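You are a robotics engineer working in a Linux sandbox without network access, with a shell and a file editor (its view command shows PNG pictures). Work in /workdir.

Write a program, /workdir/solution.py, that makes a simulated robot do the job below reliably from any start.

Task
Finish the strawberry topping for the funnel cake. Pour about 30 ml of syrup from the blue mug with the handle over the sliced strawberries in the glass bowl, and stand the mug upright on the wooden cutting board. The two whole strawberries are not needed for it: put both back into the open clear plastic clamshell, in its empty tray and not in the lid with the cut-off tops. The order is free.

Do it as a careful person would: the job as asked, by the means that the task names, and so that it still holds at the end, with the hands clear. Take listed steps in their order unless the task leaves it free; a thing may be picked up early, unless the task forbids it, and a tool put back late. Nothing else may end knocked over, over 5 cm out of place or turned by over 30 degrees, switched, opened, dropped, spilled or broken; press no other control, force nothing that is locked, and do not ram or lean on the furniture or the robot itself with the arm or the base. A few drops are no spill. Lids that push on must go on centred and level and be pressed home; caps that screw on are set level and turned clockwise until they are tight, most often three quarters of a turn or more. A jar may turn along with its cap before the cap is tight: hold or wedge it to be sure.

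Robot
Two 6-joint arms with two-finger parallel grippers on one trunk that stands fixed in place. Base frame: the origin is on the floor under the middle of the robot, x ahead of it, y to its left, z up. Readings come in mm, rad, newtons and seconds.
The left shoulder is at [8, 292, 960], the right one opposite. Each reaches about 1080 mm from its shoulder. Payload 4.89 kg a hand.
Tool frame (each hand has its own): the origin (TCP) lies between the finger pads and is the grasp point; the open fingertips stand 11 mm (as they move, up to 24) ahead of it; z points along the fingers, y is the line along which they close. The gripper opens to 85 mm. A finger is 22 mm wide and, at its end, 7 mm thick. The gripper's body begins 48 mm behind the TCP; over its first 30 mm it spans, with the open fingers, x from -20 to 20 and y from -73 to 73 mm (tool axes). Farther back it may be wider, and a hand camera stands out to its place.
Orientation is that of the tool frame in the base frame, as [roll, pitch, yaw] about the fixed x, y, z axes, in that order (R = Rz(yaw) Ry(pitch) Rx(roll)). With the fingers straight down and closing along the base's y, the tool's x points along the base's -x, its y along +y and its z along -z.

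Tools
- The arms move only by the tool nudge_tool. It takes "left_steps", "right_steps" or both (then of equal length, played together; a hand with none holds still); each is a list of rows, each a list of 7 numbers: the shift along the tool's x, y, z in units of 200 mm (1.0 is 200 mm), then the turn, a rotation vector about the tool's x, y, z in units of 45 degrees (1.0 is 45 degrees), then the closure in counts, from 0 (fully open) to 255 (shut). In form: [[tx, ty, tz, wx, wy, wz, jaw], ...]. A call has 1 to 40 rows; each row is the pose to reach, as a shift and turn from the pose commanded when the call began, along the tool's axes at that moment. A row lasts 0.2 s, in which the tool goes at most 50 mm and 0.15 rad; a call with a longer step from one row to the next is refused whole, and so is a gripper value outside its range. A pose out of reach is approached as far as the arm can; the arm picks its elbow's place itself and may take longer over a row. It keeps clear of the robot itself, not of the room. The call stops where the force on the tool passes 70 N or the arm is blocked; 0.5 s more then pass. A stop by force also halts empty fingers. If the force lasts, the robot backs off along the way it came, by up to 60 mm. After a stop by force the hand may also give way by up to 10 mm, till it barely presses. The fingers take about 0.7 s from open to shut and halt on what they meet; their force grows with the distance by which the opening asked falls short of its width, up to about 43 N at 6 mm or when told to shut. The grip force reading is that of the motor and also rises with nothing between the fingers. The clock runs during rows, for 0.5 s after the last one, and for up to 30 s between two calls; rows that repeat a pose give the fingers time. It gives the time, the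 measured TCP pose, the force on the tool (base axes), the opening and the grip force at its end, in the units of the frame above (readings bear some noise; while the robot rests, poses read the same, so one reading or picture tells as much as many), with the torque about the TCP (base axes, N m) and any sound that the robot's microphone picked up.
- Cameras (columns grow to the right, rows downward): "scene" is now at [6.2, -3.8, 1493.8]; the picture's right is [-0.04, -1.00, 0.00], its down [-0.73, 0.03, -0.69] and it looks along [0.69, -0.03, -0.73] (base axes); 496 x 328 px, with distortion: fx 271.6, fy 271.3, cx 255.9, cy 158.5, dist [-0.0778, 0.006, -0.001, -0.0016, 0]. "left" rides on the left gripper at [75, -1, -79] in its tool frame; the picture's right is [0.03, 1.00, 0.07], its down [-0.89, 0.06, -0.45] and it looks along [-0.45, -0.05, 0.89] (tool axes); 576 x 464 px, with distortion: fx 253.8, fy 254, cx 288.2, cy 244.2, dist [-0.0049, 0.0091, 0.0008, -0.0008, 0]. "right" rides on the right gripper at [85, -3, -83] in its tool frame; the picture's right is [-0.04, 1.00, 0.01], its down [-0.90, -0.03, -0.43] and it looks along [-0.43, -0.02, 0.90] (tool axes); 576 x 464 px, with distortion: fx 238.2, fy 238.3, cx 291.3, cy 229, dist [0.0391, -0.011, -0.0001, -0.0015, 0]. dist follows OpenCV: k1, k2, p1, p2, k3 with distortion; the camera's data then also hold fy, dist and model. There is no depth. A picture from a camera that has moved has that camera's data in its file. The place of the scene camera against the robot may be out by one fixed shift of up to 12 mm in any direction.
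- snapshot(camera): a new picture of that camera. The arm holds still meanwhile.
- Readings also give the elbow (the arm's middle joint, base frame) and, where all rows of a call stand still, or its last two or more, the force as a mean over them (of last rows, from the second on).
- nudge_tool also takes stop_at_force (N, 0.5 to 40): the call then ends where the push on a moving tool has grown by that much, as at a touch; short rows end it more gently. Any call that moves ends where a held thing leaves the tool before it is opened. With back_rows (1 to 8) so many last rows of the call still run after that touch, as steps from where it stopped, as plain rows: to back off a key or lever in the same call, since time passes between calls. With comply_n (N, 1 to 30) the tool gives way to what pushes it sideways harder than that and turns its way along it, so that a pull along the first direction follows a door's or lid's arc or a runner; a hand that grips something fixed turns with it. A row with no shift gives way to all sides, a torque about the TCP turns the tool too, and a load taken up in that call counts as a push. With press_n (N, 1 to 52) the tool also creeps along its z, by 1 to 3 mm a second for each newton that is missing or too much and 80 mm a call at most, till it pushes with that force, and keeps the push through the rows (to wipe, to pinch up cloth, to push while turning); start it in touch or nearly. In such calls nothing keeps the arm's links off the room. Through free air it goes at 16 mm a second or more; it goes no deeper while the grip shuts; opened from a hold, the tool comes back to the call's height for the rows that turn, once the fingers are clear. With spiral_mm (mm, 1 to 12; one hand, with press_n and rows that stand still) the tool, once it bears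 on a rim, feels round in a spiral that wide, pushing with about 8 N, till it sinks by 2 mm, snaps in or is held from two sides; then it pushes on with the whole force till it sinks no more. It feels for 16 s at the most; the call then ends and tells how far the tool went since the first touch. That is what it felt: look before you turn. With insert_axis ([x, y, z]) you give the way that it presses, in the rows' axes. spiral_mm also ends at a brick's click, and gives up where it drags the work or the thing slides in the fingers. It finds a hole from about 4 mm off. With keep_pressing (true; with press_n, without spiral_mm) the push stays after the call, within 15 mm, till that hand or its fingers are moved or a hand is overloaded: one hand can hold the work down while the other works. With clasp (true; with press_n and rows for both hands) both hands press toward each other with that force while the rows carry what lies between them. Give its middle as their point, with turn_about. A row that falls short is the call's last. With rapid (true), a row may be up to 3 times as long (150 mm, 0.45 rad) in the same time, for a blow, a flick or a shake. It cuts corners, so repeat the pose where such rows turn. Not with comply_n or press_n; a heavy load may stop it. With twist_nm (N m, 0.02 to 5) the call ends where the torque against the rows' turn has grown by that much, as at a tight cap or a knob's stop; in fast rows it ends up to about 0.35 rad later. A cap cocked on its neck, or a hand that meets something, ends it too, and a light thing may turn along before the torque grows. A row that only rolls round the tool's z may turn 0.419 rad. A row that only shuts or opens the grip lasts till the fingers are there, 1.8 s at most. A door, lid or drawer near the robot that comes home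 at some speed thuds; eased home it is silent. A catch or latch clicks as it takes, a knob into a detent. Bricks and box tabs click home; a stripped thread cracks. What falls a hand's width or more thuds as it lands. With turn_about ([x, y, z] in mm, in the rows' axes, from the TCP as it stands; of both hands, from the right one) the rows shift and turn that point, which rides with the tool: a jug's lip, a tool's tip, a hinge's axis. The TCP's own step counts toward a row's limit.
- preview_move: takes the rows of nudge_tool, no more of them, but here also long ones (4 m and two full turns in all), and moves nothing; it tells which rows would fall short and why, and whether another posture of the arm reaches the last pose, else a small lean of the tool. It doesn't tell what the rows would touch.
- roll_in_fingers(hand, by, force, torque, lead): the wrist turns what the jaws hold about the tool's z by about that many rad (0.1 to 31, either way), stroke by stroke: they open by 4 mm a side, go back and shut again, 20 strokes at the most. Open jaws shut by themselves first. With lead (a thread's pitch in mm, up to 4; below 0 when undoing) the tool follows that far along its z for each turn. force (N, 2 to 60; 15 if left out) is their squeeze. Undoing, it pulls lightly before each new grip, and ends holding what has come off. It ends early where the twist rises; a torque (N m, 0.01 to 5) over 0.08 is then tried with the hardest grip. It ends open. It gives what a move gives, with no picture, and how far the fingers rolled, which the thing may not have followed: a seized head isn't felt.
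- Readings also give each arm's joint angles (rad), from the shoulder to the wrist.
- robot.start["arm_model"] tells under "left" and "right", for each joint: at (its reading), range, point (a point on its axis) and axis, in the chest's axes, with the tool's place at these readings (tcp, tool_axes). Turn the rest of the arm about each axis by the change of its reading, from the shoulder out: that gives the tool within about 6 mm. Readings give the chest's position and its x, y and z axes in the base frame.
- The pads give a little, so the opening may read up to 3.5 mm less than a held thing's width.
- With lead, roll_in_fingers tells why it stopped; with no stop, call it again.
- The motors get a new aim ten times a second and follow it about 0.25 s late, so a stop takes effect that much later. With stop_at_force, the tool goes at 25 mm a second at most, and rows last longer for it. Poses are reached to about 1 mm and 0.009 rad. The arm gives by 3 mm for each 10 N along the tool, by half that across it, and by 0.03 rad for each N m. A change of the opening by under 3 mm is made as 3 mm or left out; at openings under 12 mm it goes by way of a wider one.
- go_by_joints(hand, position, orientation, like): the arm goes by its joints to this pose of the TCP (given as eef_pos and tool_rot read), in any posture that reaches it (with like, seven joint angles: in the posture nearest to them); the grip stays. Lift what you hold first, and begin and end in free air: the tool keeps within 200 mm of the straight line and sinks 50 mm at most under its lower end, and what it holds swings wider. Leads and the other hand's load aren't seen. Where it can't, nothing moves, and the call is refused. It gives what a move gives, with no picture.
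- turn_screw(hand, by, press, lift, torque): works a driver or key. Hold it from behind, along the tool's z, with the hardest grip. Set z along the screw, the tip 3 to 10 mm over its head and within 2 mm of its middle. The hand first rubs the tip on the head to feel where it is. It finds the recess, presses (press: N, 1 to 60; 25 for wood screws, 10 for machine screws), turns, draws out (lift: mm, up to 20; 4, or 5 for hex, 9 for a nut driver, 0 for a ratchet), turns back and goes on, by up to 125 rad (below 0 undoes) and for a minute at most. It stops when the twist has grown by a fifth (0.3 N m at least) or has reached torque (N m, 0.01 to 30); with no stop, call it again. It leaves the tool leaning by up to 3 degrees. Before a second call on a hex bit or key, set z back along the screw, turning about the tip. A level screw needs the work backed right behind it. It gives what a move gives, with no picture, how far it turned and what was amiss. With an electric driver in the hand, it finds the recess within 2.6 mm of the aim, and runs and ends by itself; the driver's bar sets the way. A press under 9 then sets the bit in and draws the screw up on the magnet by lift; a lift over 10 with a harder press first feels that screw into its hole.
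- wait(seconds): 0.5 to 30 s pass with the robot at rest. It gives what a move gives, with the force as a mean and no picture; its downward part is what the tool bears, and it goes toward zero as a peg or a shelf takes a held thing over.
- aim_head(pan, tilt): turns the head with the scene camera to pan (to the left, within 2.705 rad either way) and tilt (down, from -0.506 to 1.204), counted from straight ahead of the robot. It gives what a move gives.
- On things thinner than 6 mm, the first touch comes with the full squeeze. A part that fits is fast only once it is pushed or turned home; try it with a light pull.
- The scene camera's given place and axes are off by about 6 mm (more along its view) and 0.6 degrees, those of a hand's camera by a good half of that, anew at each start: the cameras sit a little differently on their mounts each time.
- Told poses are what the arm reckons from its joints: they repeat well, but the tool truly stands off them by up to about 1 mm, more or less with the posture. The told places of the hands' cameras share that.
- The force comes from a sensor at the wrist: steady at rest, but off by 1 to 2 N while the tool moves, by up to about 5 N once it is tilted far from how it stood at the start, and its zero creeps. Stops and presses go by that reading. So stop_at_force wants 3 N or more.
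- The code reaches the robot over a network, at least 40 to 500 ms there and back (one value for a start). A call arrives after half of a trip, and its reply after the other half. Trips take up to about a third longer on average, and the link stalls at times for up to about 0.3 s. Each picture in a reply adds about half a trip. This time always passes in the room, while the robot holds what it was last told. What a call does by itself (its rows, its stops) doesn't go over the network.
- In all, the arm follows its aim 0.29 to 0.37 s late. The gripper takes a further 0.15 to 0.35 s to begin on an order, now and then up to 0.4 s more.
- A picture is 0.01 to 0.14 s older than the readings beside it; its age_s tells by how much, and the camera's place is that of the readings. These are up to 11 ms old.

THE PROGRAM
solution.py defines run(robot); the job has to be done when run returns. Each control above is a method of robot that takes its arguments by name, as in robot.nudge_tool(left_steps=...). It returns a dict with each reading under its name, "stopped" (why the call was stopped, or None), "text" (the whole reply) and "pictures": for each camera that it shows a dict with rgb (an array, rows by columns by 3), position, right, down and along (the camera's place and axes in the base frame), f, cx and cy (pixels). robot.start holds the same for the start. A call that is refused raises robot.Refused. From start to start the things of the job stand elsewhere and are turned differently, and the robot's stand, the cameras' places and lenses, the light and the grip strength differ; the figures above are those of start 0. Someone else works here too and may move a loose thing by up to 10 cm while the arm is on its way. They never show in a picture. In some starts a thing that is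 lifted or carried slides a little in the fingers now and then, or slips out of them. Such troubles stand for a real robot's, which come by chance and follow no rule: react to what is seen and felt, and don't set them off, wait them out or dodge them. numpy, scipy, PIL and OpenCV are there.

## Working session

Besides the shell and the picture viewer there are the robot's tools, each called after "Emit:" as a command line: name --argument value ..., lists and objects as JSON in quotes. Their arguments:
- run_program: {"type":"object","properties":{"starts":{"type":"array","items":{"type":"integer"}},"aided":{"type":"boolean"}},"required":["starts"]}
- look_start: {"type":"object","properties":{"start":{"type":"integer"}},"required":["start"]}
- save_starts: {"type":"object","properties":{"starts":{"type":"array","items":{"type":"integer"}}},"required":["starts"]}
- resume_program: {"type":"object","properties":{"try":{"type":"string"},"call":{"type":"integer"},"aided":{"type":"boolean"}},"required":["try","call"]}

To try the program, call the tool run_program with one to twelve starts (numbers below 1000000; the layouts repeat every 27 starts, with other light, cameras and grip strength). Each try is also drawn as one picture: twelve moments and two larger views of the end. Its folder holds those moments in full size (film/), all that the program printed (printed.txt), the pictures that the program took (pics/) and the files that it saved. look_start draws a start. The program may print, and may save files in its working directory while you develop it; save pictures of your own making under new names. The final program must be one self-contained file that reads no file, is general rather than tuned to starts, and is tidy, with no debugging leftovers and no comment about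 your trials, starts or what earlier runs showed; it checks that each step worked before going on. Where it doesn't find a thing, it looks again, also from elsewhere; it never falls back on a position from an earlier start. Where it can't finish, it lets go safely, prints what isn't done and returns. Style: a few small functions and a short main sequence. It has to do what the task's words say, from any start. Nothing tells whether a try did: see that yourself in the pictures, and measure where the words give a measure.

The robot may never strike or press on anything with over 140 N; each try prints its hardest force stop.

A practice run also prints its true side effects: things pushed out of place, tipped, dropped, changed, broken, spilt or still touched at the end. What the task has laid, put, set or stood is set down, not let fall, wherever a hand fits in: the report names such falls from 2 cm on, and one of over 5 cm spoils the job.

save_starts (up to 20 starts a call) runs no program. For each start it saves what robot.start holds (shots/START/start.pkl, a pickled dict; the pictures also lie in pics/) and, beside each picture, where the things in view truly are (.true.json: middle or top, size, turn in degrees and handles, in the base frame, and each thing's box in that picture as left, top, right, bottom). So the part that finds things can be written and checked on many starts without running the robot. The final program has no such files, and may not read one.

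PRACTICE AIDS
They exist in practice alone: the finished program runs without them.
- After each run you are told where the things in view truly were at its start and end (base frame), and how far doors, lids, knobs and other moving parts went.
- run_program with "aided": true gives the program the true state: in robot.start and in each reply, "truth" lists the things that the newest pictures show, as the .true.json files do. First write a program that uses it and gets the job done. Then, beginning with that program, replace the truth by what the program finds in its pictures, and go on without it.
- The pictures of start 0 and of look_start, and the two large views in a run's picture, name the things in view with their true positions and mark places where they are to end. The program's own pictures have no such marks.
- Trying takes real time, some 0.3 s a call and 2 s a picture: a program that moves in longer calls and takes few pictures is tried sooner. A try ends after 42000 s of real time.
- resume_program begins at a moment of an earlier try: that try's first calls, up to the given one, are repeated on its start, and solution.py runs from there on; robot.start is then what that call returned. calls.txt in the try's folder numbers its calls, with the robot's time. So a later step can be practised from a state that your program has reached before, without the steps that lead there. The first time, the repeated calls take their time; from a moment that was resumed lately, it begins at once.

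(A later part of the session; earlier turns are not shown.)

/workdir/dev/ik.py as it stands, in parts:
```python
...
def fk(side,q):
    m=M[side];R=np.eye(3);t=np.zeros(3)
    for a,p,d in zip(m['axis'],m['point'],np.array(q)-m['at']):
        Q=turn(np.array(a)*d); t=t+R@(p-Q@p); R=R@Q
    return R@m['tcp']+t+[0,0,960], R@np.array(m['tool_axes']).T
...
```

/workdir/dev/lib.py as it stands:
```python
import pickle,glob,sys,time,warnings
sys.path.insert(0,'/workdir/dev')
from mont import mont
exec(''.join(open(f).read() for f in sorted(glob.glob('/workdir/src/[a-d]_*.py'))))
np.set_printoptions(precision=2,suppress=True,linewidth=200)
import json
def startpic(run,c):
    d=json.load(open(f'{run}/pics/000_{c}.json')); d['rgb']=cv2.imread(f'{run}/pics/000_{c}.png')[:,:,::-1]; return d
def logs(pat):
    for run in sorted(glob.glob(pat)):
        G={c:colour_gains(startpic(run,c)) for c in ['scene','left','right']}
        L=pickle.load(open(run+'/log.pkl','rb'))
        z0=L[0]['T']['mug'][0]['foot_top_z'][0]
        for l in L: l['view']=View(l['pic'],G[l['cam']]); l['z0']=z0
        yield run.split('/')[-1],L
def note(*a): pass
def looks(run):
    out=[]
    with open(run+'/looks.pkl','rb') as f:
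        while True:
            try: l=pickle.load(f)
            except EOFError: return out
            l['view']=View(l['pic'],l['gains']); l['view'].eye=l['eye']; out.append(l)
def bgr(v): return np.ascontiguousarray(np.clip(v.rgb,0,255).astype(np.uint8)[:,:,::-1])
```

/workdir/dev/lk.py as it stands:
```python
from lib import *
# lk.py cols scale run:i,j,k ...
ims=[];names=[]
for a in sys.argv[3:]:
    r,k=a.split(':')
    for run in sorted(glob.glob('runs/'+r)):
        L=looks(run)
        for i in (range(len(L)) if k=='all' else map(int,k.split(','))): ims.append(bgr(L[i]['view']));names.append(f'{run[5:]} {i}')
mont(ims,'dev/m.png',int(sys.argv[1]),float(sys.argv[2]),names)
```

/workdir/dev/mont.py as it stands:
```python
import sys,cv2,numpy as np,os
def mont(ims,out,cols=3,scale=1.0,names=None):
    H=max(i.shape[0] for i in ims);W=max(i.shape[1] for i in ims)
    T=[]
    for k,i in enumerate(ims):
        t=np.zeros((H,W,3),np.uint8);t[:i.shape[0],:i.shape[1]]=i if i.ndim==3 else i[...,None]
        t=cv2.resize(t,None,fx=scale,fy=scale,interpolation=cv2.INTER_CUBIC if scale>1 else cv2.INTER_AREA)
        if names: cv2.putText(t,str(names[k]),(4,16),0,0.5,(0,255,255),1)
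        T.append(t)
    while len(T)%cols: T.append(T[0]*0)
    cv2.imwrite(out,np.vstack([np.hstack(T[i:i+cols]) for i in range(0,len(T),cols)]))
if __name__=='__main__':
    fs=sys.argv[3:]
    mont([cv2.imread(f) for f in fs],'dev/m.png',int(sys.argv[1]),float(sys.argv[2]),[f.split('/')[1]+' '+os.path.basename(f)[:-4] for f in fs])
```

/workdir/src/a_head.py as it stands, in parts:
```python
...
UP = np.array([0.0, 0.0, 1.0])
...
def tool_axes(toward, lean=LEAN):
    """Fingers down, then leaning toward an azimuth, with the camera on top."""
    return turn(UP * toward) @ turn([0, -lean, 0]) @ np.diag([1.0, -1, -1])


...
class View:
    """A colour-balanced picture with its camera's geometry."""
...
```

View /workdir/dev/m.png

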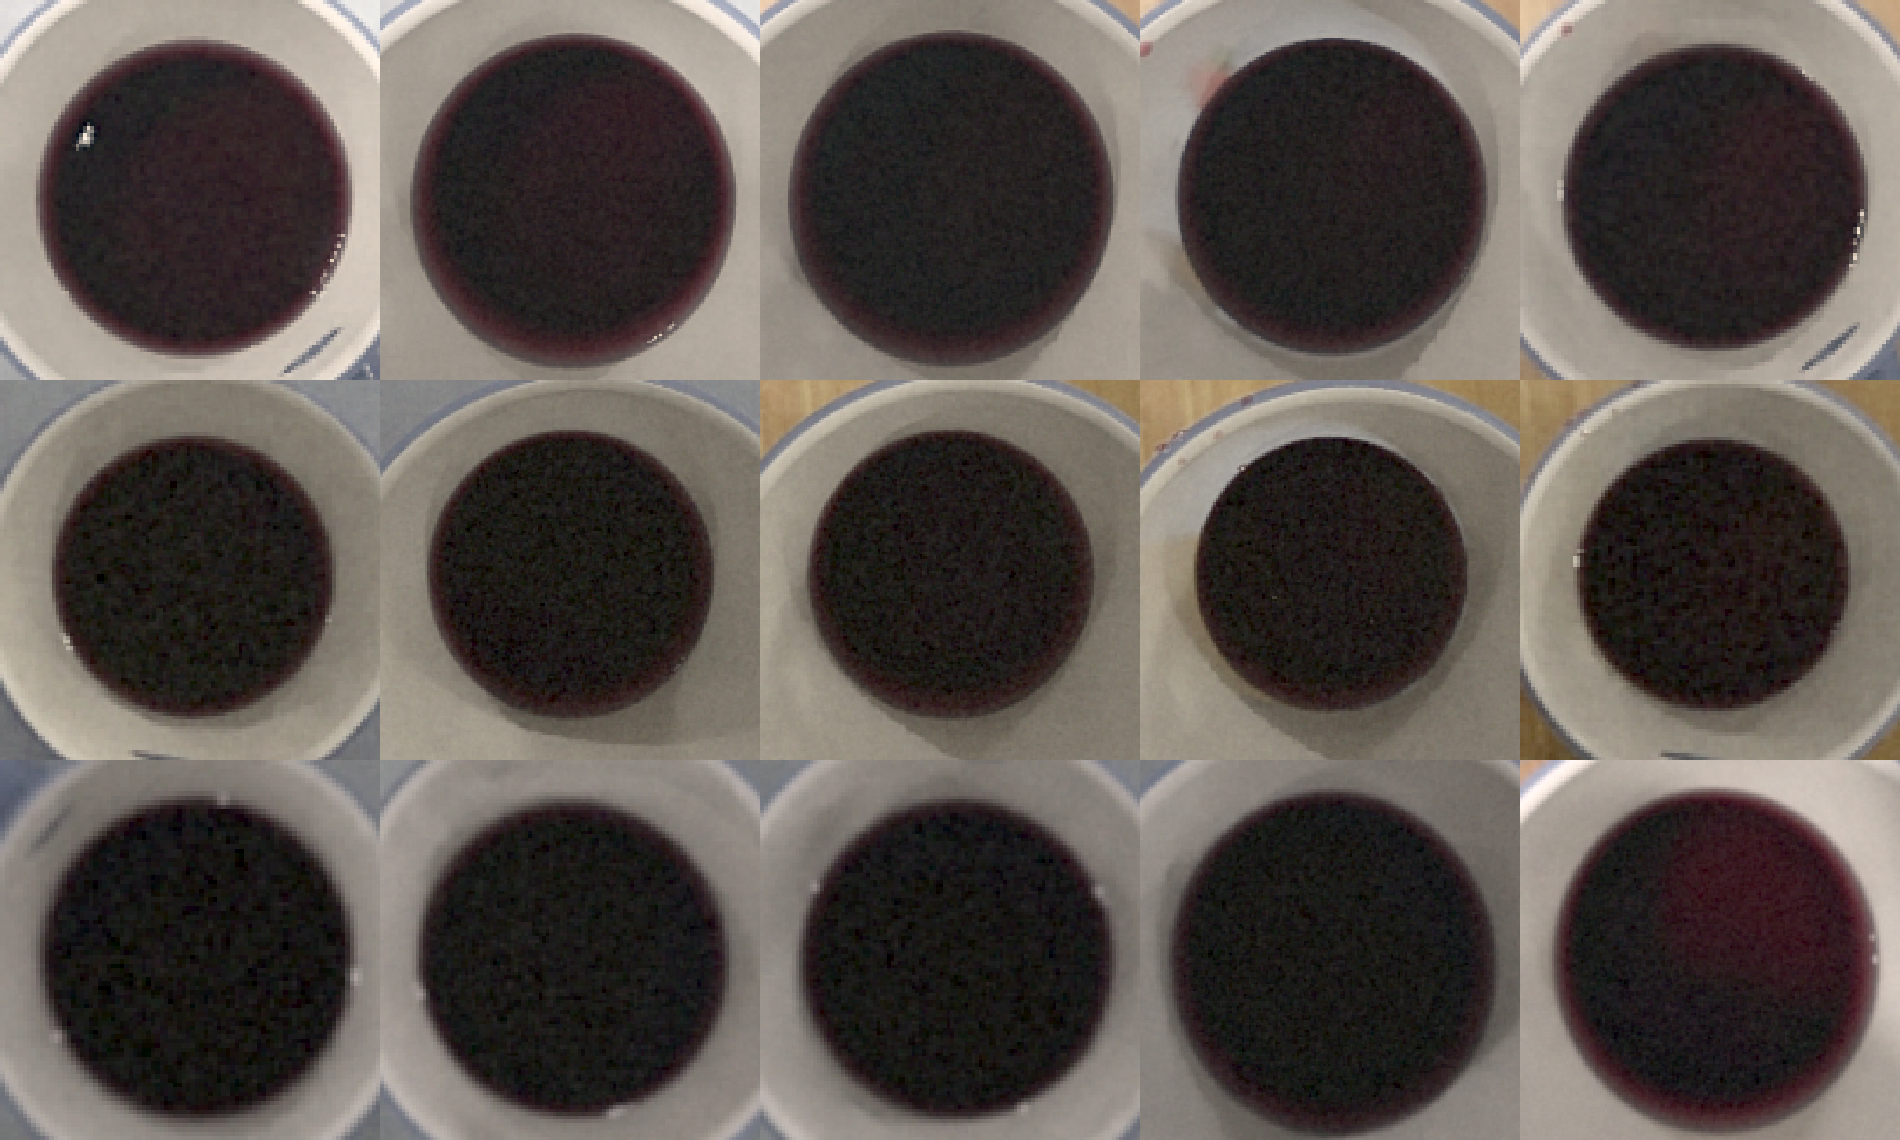

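```bash
cd /workdir && cat > dev/t13.py <<'E'
from ik import *
import re
nom=tool_axes(0.0).T@UP
for r in sorted(glob.glob(sys.argv[1])):
    o=[];ax=None
    for l in open(r+'/notes.txt'):
        if l.startswith('bowl at'): w=l.split(); o.append('[ready %.2f want %s]'%(float(w[-3])-np.degrees(.15),w[-1]))
        if l.startswith('right at'):
            q=eval(re.findall(r'\[[^\]]*\]',l)[2]); p,R=fk('right',q); gap=float(l.split(']')[2].split()[0])
            if gap<82:
                t=np.degrees(np.arccos((R@nom)[2]))
                if ax is None: ax=1; o.append('grip pitch %.2f roll %.2f'%(np.degrees(np.arccos(-R[2,2]))-35,np.degrees(R[2,1])))
                o.append(f'{t:.2f}')
    print(r[-2:],*o)
E
python3 dev/t13.py 'runs/01[13]*'; sed -n 1,200p runs/013_start58/notes.txt | grep -v LOOK | cut -c1-200 | sed -n 25,70p
```

```text
30 grip pitch -0.09 roll 0.10 0.13 0.05 0.16 0.43 0.27 0.18 0.14 0.29 50.53 [ready 50.82 want 64.96] 63.02 65.20 0.30 6.39 56.85 [ready 51.62 want 69.43] 68.70 74.43 74.70 6.78 6.25 6.26 6.38
43 grip pitch -0.12 roll 0.01 0.11 0.12 0.37 0.34 0.19 0.25 0.30 0.30 48.77 [ready 48.78 want 62.73] 60.90 62.49 0.35 0.36 0.24 0.17
30 grip pitch -0.24 roll 0.08 0.24 0.15 nan 0.12 0.40 0.21 0.15 0.17 50.78 [ready 50.99 want 65.21] 63.49 64.95 0.54 1.64 1.71 1.78
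33 grip pitch 0.09 roll -0.07 0.11 0.14 0.27 0.36 nan nan 0.51 0.10 48.76 [ready 48.75 want 62.76] 60.77 63.05 0.04 0.53 0.03 nan
35 grip pitch -0.04 roll -0.04 0.02 0.06 0.16 0.15 0.36 0.06 0.29 0.37 48.20 [ready 48.56 want 62.55] 60.99 62.83 0.13 1.79 1.77 1.84
42 grip pitch 0.03 roll 0.27 0.27 0.27 0.24 0.24 0.31 0.18 0.23 0.27 45.77 [ready 46.07 want 59.89] 58.32 59.70 0.56 0.31 48.89 [ready 49.47 want 60.46] 60.53 60.69 0.15 2.43 2.81 2.81
54 grip pitch -0.13 roll -0.07 0.15 0.17 0.07 0.14 1.15 0.56
55 grip pitch -0.56 roll -0.04 0.56 0.55 0.17 0.11 nan 0.46 0.32 0.09 49.77 [ready 49.69 want 63.78] 61.69 64.14 0.09 0.42 0.24 0.21
56 grip pitch 0.06 roll 0.38 0.38 0.37 0.20 0.27 0.30 0.26 0.19
58 grip pitch 0.15 roll -0.09 0.16 0.07 0.18 0.31 0.27 0.17 0.08 1.49 48.06 [ready 48.97 want 62.99] 60.45 62.37 1.65 2.64 2.58 2.52
right at [ 534.8 -265.1  978.8] err [-0.2  0.6 -0.4] 78.4 23.3 [-0.262, -0.056, 0.0, 2.206, 2.227, 0.963, 1.71] [1.4, 1.7, -5.8] None
right at [ 535.  -265.7  998.9] err [ 0.2 -0.6  0.1] 78.4 23.1 [-0.262, -0.087, 0.0, 2.176, 2.169, 0.963, 1.719] [0.4, 2.6, -6.0] None
right at [ 624.2 -319.4  999.2] err [0.4 0.2 0.3] 78.4 23.5 [-0.319, 0.12, 0.0, 1.953, 2.122, 0.96, 1.648] [1.0, 2.4, -5.9] None
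right at [ 623.9 -319.3 1046.4] err [-0.3  0.1  0.5] 78.4 23.7 [-0.319, 0.072, 0.0, 1.873, 1.986, 0.962, 1.637] [1.3, 1.9, -5.5] None
right at [ 726.2 -382.1 1045.5] err [-0.2 -0.3 -0.4] 78.4 23.4 [-0.365, 0.319, 0.0, 1.566, 1.899, 0.96, 1.592] [1.2, 2.0, -5.8] None
fit_mug [ 727.3 -381.8 1066.7] [1.5 1. ] 53.88 98 99
grip [-0.2  0.1  3.6] [-0.4  1.5 -0.3] ml 132.05
poured 0.0 bowl [ 815.2 -237.9  960.9] spot [ 726.4 -381.8  910.9]
right at [ 725.5 -380.9 1048.9] err [0.1 0.7 0.5] 78.0 21.9 [-0.372, 0.318, 0.0, 1.564, 1.881, 0.934, 1.573] [0.8, 2.1, -5.8] None
right at [ 849.  -283.8 1030.7] err [ 0.8 -0.4 -0.7] 78.0 21.6 [0.012, 0.515, 0.0, 1.527, 2.737, 1.599, 1.712] [0.3, 0.7, -5.7] None
bowl at ready [ 6.3 -9.9  0. ] side 1.01 brim 57.56 tilt 62.99
right at [ 846.1 -280.8 1024.2] err [ 0.3 -0.6 -0.2] 78.0 22.0 [0.066, 0.546, 0.0, 1.593, 2.965, 1.766, 1.627] [0.7, 0.9, -5.0] None
right at [ 844.5 -279.1 1024.9] err [-0.8  0.5 -0.3] 78.0 21.6 [0.075, 0.552, 0.0, 1.606, 3.009, 1.789, 1.613] [0.7, 0.4, -4.8] None
right at [ 724.8 -381.3 1048.6] err [-0.6  0.3  0.2] 78.0 21.8 [-0.374, 0.312, 0.0, 1.574, 1.897, 0.932, 1.578] [1.7, 2.6, -5.1] None
fit_mug [ 726.4 -380.2 1069.3] [1.1 0.7] 63.12 99 91
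grip [0.7 0.2 4.9] [-0.4  2.7 -0.2] ml 96.29
poured 35.76 bowl [ 820.  -242.2  960.9] spot [ 726.4 -381.8  910.9]
right at [ 726.1 -382.4 1048.2] err [ 1.1  0.1 -0.2] 78.0 21.4 [-0.379, 0.321, 0.0, 1.567, 1.878, 0.915, 1.571] [1.4, 2.4, -5.3] None
right at [ 724.4 -383.  1000.3] err [-0.6 -0.5  0.3] 78.0 21.7 [-0.38, 0.356, 0.0, 1.653, 2.005, 0.915, 1.567] [0.9, 2.4, -5.4] None
right at [ 725.  -382.5  985.4] err [ 0.6  0.5 10.4] 78.0 21.8 [-0.38, 0.372, 0.0, 1.67, 2.044, 0.916, 1.569] [1.2, 2.6, -4.0] stopped in row 13 (right hand): the force on the tool changed by as much 
right at [ 725.  -382.4  985.3] err [ 0.   0.1 -0.1] 85.2 0.0 [-0.382, 0.372, 0.0, 1.674, 2.044, 0.909, 1.567] [1.0, 2.2, -0.7] None
right at [ 724.5 -382.7 1055. ] err [-0.5 -0.3 -0.3] 85.2 0.0 [-0.382, 0.309, 0.0, 1.569, 1.876, 0.909, 1.567] [0.9, 2.3, -1.9] None
right at [ 716.7 -400.8 1055.3] err [-0.4  0.5  0.3] 85.2 0.0 [-0.415, 0.297, 0.0, 1.58, 1.848, 0.908, 1.524] [1.2, 2.3, -1.5] None
fit_mug [ 725.1 -381.1 1006. ] [0.3 0.3] 61.8 120 113
right at [ 716.6 -400.9 1115.9] err [-0.1 -0.1  0.6] 85.2 0.0 [-0.415, 0.264, 0.0, 1.463, 1.7, 0.911, 1.525] [1.0, 2.3, -2.1] None
right at [ 816.6 -253.2 1079. ] err [0.7 0.  0.9] 85.2 0.0 [-0.152, 0.508, 0.0, 1.265, 1.95, 0.93, 1.857] [1.1, 2.5, -2.0] None
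right at [ 400.2 -599.5 1249.7] err [ 0.2  0.5 -0.3] 85.2 0.1 [-0.841, -0.267, 0.0, 1.522, 1.255, 1.573, 0.499] [0.1, -0.2, -0.2] None/workdir/dev/t13.py:11: RuntimeWarning: invalid value encountered in arccos
  t=np.degrees(np.arccos((R@nom)[2]))
```

```bash
cd /workdir && tail -22 runs/013_start54/notes.txt | cut -c1-260; tail -12 runs/013_start54/calls.txt; cat dev/x2.py; grep -h "^board" runs/01[13]*/notes.txt; for r in runs/013*; do grep LOOK $r/notes.txt | tail -1 | cut -c1-250; done; python3 dev/lk.py 4 0.7 '013_*:0'
```

```text
LOOK 1 [('mug', [547.0, -404.0, 950.0], -129.0, 0), (' bowl', [888.0, -92.0, 946.0], -89.0, 0), ('berry', [598.0, 18.0, 915.0], -89.0, 85), ('shell', [1086.0, 354.0, 921.0], 104.0, 0), ('berry', [588.0, 357.0, 923.0], 79.0, 0)]
pool [ 558.2 -389.8  954. ]
right at [ 547.1 -407.3 1096.4] err [-0.2  0.5 -0.3] 85.2 0.1 [-0.567, -0.18, 0.0, 1.96, 1.763, 0.962, 1.543] [0.2, 0.2, 0.6] None
LOOK 2 [('mug', [547.0, -404.0, 950.0], -129.0, 0), (' bowl', [888.0, -92.0, 946.0], -89.0, 0), ('berry', [598.0, 18.0, 915.0], -89.0, 85), ('shell', [1086.0, 354.0, 921.0], 104.0, 0), ('berry', [588.0, 357.0, 923.0], 79.0, 0), ('spoon', [808.0, -468.0, 909.0]
fit_mug [ 558.2 -390.2 1005.3] [ 0.3 -0.1] 53.54 120 114
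right at [ 577.2 -399.  1039.6] err [ 0.8 -0.4 -0.4] 85.2 0.0 [-0.269, 0.384, 0.0, 1.337, 1.121, 1.475, 0.133] [-0.9, 0.2, -0.5] None
LOOK 3 [('mug', [547.0, -404.0, 950.0], -129.0, 0), (' bowl', [888.0, -92.0, 946.0], -89.0, 0), ('berry', [598.0, 18.0, 915.0], -89.0, 85), ('shell', [1086.0, 354.0, 921.0], 104.0, 0), ('berry', [588.0, 357.0, 923.0], 79.0, 0), ('spoon', [808.0, -468.0, 909.0]
fit_mug [ 558.2 -390.7 1005.8] [0.1 0.5] 54.31 119 114
right at [ 547.  -407.4 1040.3] err [-0.6 -0.2  0.3] 85.2 0.1 [-0.567, -0.145, 0.0, 2.084, 1.937, 0.962, 1.569] [0.8, -0.1, 0.0] None
LOOK 4 [('mug', [547.0, -404.0, 950.0], -129.0, 0), (' bowl', [888.0, -92.0, 946.0], -89.0, 0), ('berry', [598.0, 18.0, 915.0], -89.0, 85), ('shell', [1086.0, 354.0, 921.0], 104.0, 0), ('berry', [588.0, 357.0, 923.0], 79.0, 0), ('spoon', [808.0, -468.0, 909.0]
fit_mug [ 558.3 -390.3 1005.8] [ 0.3 -0.1] 53.96 120 110
camera error [ 4.5 -0.2 -6.3] [ 558.4 -390.5  998. ]
right at [ 558.1 -390.5 1023. ] err [-0.3  0.   0. ] 85.2 0.0 [-0.518, -0.103, 0.0, 2.107, 2.035, 0.963, 1.627] [0.3, -0.1, 0.9] None
right at [ 558.9 -390.6  974.1] err [ 0.8 -0.1  0.1] 85.2 0.1 [-0.518, -0.035, 0.0, 2.187, 2.183, 0.963, 1.627] [0.1, 0.2, 0.5] None
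right at [ 558.8 -390.6  974.2] err [-0.1  0.   0.1] 78.9 44.2 [-0.517, -0.035, 0.0, 2.187, 2.183, 0.963, 1.627] [0.0, -0.4, 0.5] None
LOOK 5 [('mug', [547.0, -405.0, 950.0], -129.0, 0), (' bowl', [888.0, -92.0, 946.0], -89.0, 0), ('berry', [598.0, 18.0, 915.0], -89.0, 85), ('shell', [1086.0, 354.0, 921.0], 104.0, 0), ('berry', [588.0, 357.0, 923.0], 79.0, 0), ('spoon', [808.0, -468.0, 909.0]
fit_mug [ 559.5 -391.3  997.9] [ 0.4 -0.1] 54.29 86 105
right at [ 558.1 -390.   989.4] err [-0.7  0.6  0.2] 78.9 44.6 [-0.517, -0.061, 0.0, 2.164, 2.138, 0.963, 1.628] [0.3, 0.1, -4.5] None
right at [ 558.3 -389.5  989. ] err [ 0.2  0.5 -0.4] 78.9 43.9 [-0.504, 0.03, 0.0, 2.016, 1.857, 0.988, 1.236] [0.1, 0.3, -4.5] None
right at [ 558.8 -391.2 1008.9] err [ 0.5 -1.7 -0.1] 78.9 44.2 [-0.508, 0.005, 0.0, 1.984, 1.806, 0.986, 1.243] [-0.1, 0.1, -5.2] None
right at [ 698.1 -305.3 1013.2] err [-1.3  0.4  4.3] 78.9 42.3 [-0.257, 0.318, 0.0, 1.644, 1.932, 0.962, 1.553] [-9.0, -1.3, 9.7] None
right at [ 699.3 -305.4 1041.1] err [  1.2  -0.1 -14.9] 38.7 1.5 [-0.255, 0.286, 0.0, 1.614, 1.895, 0.962, 1.545] [-0.1, 0.6, -0.4] stopped in row 3 (right hand): the held thing left the tool; the commanded pose is now the measured one
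14 25.9 s snapshot
15 29.7 s nudge_tool
16 29.8 s snapshot
17 31.8 s nudge_tool
18 35.0 s nudge_tool
19 36.9 s nudge_tool
20 36.9 s snapshot
21 38.5 s nudge_tool
22 39.7 s nudge_tool
23 41.0 s nudge_tool
24 44.2 s nudge_tool
25 45.2 s nudge_tool

def run(robot):
    left, right = Arm(robot, "left"), Arm(robot, "right")
    job = SimpleNamespace(counter=COUNTER, board=None, bowl=None, tray=None, full=None, poured=0.0)
    left.park()
    serve_syrup(right, job)
    right.go(right.p + 60 * UP)
    right.look_from(job.bowl + 230 * UP, right.R)
    for k in range(4):
        robot.wait(seconds=10); right.look()
    right.park()
board [ 769.3 -119.1  918. ] 391.57 539.01 99.3
board [ 769.5 -119.3  920.2] 389.52 535.99 98.33
board [887.1 -74.8 918. ] 379.04 523.35 86.02
board [887.8 -74.5 915.1] 381.77 526.83 86.37
board [ 769.3 -119.1  918. ] 391.57 539.01 99.3
board [ 769.5 -119.3  920.2] 389.52 535.99 98.33
board [ 854.4 -137.   918. ] 382.03 521.43 88.09
board [ 853.9 -136.8  921.9] 378.29 516.15 87.82
board [ 860.  -132.8  918. ] 374.82 509.29 85.04
board [ 859.4 -132.9  922.2] 370.81 504.3 84.1
board [ 805.1 -186.2  918. ] 384.1 539.8 96.02
board [ 805.2 -185.4  925.6] 375.92 528.73 94.0
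board [882.7 -95.  918. ] 391.54 539.96 101.07
board [882.  -95.3 921. ] 389.08 535.69 100.0
board [855.4 -70.2 918. ] 371.67 511.96 94.02
board [856.5 -68.9 910.2] 378.71 521.8 96.52
board [ 804.1 -154.2  918. ] 374.75 425.45 66.75
board [ 804.2 -154.4  914.5] 377.87 429.02 67.88
board [ 806.4 -248.1  918. ] 374.31 515.83 99.86
board [ 806.4 -245.8  910.9] 381.14 525.02 101.27
LOOK 16 [('mug', [702.0, -279.0, 968.0], -111.0, 0), (' bowl', [772.0, -117.0, 946.0], -95.0, 0), ('berry', [494.0, 22.0, 915.0], -95.0, 85), ('shell', [1097.0, 326.0, 921.0], -50.0, 0), ('berry', [574.0, 364.0, 923.0], 0.0, 0), ('slice', [801.0, -14
LOOK 16 [('mug', [763.0, -281.0, 969.0], -144.0, 0), (' bowl', [868.0, -136.0, 947.0], -87.0, 0), ('berry', [572.0, -40.0, 917.0], -86.0, 85), ('shell', [854.0, 290.0, 922.0], -101.0, 0), ('berry', [671.0, 219.0, 925.0], -112.0, 0), ('slice', [854.0,
LOOK 16 [('mug', [785.0, -248.0, 970.0], 28.0, 0), (' bowl', [868.0, -143.0, 948.0], -93.0, 0), ('berry', [586.0, -13.0, 917.0], -93.0, 85), ('shell', [945.0, 225.0, 923.0], 10.0, 0), ('berry', [723.0, 133.0, 925.0], -145.0, 0), ('slice', [868.0, -13
LOOK 19 [('mug', [715.0, -351.0, 973.0], -133.0, 0), (' bowl', [820.0, -184.0, 951.0], -89.0, 0), ('berry', [530.0, -72.0, 920.0], -89.0, 85), ('shell', [828.0, 155.0, 926.0], 93.0, 0), ('berry', [463.0, 103.0, 928.0], 83.0, 0), ('slice', [843.0, -20
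LOOK 5 [('mug', [547.0, -405.0, 950.0], -129.0, 0), (' bowl', [888.0, -92.0, 946.0], -89.0, 0), ('berry', [598.0, 18.0, 915.0], -89.0, 85), ('shell', [1086.0, 354.0, 921.0], 104.0, 0), ('berry', [588.0, 357.0, 923.0], 79.0, 0), ('spoon', [808.0, -468
LOOK 16 [('mug', [795.0, -229.0, 957.0], -61.0, 0), (' bowl', [863.0, -69.0, 935.0], -87.0, 0), ('berry', [569.0, 32.0, 904.0], -87.0, 85), ('shell', [688.0, 274.0, 910.0], 116.0, 0), ('berry', [407.0, 223.0, 913.0], -158.0, 0), ('slice', [881.0, -88
LOOK 7 [('mug', [720.0, -28.0, 1026.0], 62.0, 0), (' bowl', [796.0, -201.0, 940.0], -97.0, 0), ('berry', [522.0, -54.0, 909.0], -97.0, 85), ('shell', [1033.0, 179.0, 915.0], 19.0, 0), ('berry', [525.0, 52.0, 917.0], 3.0, 0), ('slice', [783.0, -167.0,
LOOK 17 [('mug', [733.0, -365.0, 959.0], 66.0, 0), (' bowl', [819.0, -244.0, 936.0], -95.0, 0), ('berry', [542.0, -104.0, 906.0], -95.0, 85), ('shell', [927.0, 220.0, 912.0], -133.0, 0), ('berry', [473.0, 27.0, 914.0], 144.0, 0), ('slice', [817.0, -2
```

View /workdir/dev/m.png

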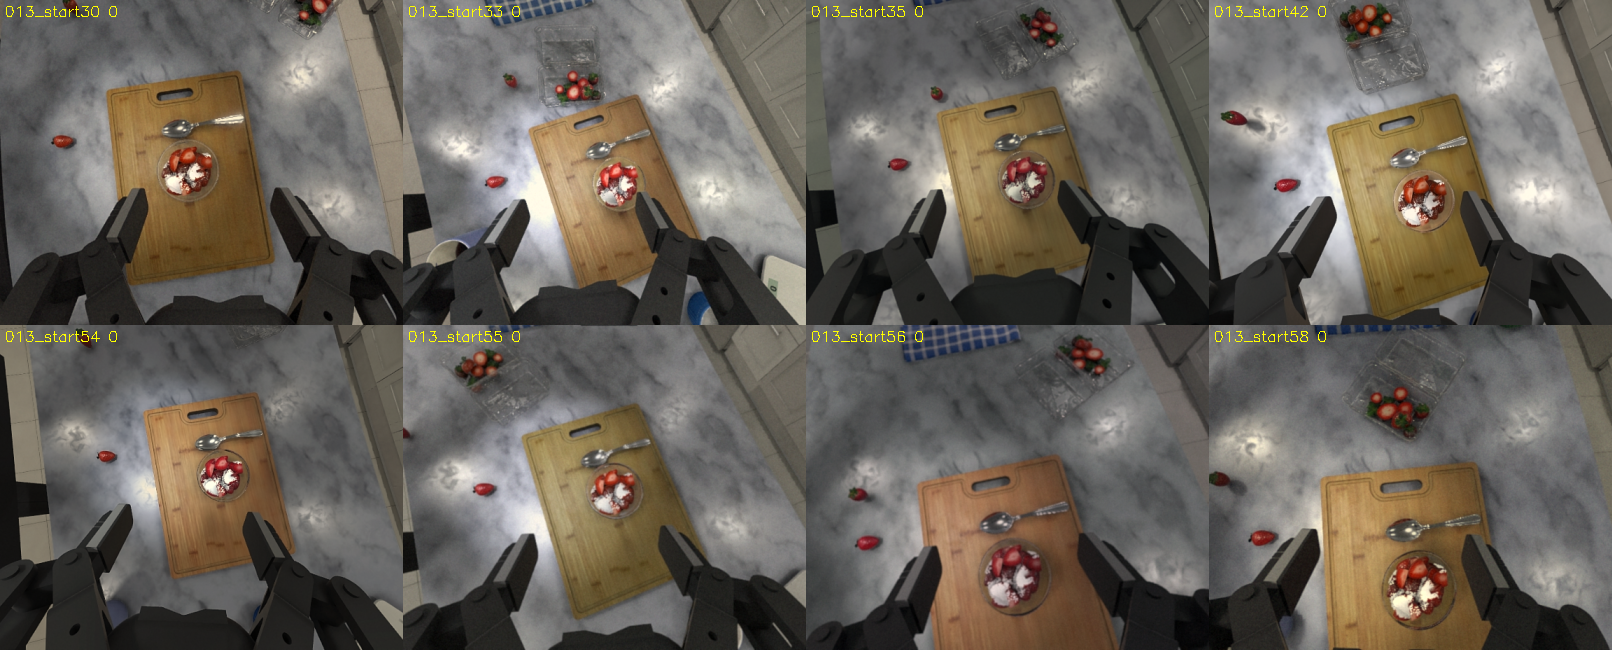

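```bash
cd /workdir && grep -h "bowl at ready" runs/013*/notes.txt; cat > dev/t14.py <<'E'
from lib import *
for r in sorted(glob.glob('shots/*'))+sorted(glob.glob('runs/01[03]*')):
    o=[]
    for c in ('left','right'):
        d=startpic(r,c); v=View(d); H,W=v.rgb.shape[:2]
        tilt=np.degrees(np.arccos(-v.axes[2,2]))
        up=np.degrees(np.arctan(d['cy']/d['f']))
        o.append(f"{c} f{d['f']:.0f} {W}x{H} tilt {tilt:.0f} top@lean {up+35-tilt:.0f} side {np.degrees(np.arctan(W/2/d['f'])):.0f}")
    print(r[-8:],*o)
E
python3 dev/t14.py; python3 dev/lk.py 4 0.7 '013_start3*:8' 013_start42:8 013_start55:8 013_start58:9,8 013_start56:7
```

```text
bowl at ready [ 0.8 -7.7  0. ] side 1.01 brim 59.58 tilt 65.21
bowl at ready [ 1.1 -4.5  0. ] side 1.01 brim 57.34 tilt 62.76
bowl at ready [-2.2 -3.   0. ] side 1.01 brim 57.15 tilt 62.55
bowl at ready [ 1.2 -8.1  0. ] side 1.01 brim 54.66 tilt 59.89
bowl at ready [  3.6 -14.1   0. ] side 1.01 brim 58.06 tilt 60.46
bowl at ready [ 3.8 -8.5  0. ] side 1.01 brim 58.28 tilt 63.78
bowl at ready [ 6.3 -9.9  0. ] side 1.01 brim 57.56 tilt 62.99
shots/0 left f254 576x464 tilt 27 top@lean 52 side 49 right f238 576x464 tilt 25 top@lean 54 side 50
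shots/1 left f207 576x464 tilt 22 top@lean 62 side 54 right f251 576x464 tilt 27 top@lean 52 side 49
shots/10 left f193 576x464 tilt 29 top@lean 56 side 56 right f219 576x464 tilt 25 top@lean 55 side 53
shots/11 left f210 576x464 tilt 30 top@lean 54 side 54 right f202 576x464 tilt 29 top@lean 55 side 55
shots/12 left f217 576x464 tilt 30 top@lean 50 side 53 right f240 576x464 tilt 28 top@lean 52 side 50
shots/13 left f219 576x464 tilt 22 top@lean 60 side 53 right f250 576x464 tilt 29 top@lean 49 side 49
shots/14 left f190 576x464 tilt 23 top@lean 62 side 57 right f229 576x464 tilt 22 top@lean 59 side 52
shots/15 left f232 576x464 tilt 27 top@lean 54 side 51 right f219 576x464 tilt 26 top@lean 56 side 53
shots/16 left f205 576x464 tilt 30 top@lean 53 side 55 right f231 576x464 tilt 30 top@lean 50 side 51
shots/2 left f228 576x464 tilt 21 top@lean 59 side 52 right f218 576x464 tilt 27 top@lean 55 side 53
shots/3 left f204 576x464 tilt 21 top@lean 64 side 55 right f257 576x464 tilt 30 top@lean 48 side 48
shots/4 left f252 576x464 tilt 25 top@lean 54 side 49 right f238 576x464 tilt 27 top@lean 52 side 50
shots/5 left f245 576x464 tilt 28 top@lean 50 side 50 right f254 576x464 tilt 30 top@lean 49 side 49
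shots/6 left f241 576x464 tilt 23 top@lean 54 side 50 right f196 576x464 tilt 30 top@lean 55 side 56
shots/7 left f260 576x464 tilt 29 top@lean 48 side 48 right f237 576x464 tilt 23 top@lean 56 side 51
shots/8 left f247 576x464 tilt 26 top@lean 53 side 49 right f255 576x464 tilt 24 top@lean 53 side 48
shots/9 left f238 576x464 tilt 25 top@lean 55 side 50 right f247 576x464 tilt 29 top@lean 48 side 49
_start30 left f227 576x464 tilt 24 top@lean 58 side 52 right f242 576x464 tilt 30 top@lean 48 side 50
_start33 left f227 576x464 tilt 24 top@lean 57 side 52 right f213 576x464 tilt 27 top@lean 56 side 54
_start34 left f245 576x464 tilt 29 top@lean 49 side 50 right f260 576x464 tilt 21 top@lean 56 side 48
_start35 left f229 576x464 tilt 26 top@lean 54 side 51 right f228 576x464 tilt 27 top@lean 53 side 52
_start36 left f224 576x464 tilt 25 top@lean 57 side 52 right f229 576x464 tilt 29 top@lean 50 side 52
_start37 left f218 576x464 tilt 26 top@lean 56 side 53 right f228 576x464 tilt 23 top@lean 58 side 52
_start38 left f210 576x464 tilt 26 top@lean 57 side 54 right f248 576x464 tilt 25 top@lean 54 side 49
_start39 left f225 576x464 tilt 21 top@lean 60 side 52 right f220 576x464 tilt 22 top@lean 60 side 53
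_start40 left f233 576x464 tilt 29 top@lean 50 side 51 right f217 576x464 tilt 29 top@lean 51 side 53
_start41 left f244 576x464 tilt 22 top@lean 55 side 50 right f243 576x464 tilt 24 top@lean 55 side 50
_start42 left f196 576x464 tilt 22 top@lean 61 side 56 right f233 576x464 tilt 30 top@lean 50 side 51
_start43 left f215 576x464 tilt 30 top@lean 53 side 53 right f263 576x464 tilt 27 top@lean 49 side 48
_start30 left f227 576x464 tilt 24 top@lean 58 side 52 right f242 576x464 tilt 30 top@lean 48 side 50
_start33 left f227 576x464 tilt 24 top@lean 57 side 52 right f213 576x464 tilt 27 top@lean 56 side 54
_start35 left f229 576x464 tilt 26 top@lean 54 side 51 right f228 576x464 tilt 27 top@lean 53 side 52
_start42 left f196 576x464 tilt 22 top@lean 61 side 56 right f233 576x464 tilt 30 top@lean 50 side 51
_start54 left f233 576x464 tilt 22 top@lean 56 side 51 right f209 576x464 tilt 30 top@lean 52 side 54
_start55 left f235 576x464 tilt 30 top@lean 50 side 51 right f241 576x464 tilt 24 top@lean 56 side 50
_start56 left f250 576x464 tilt 22 top@lean 56 side 49 right f265 576x464 tilt 22 top@lean 55 side 47
_start58 left f218 576x464 tilt 31 top@lean 51 side 53 right f287 576x464 tilt 26 top@lean 49 side 45
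```

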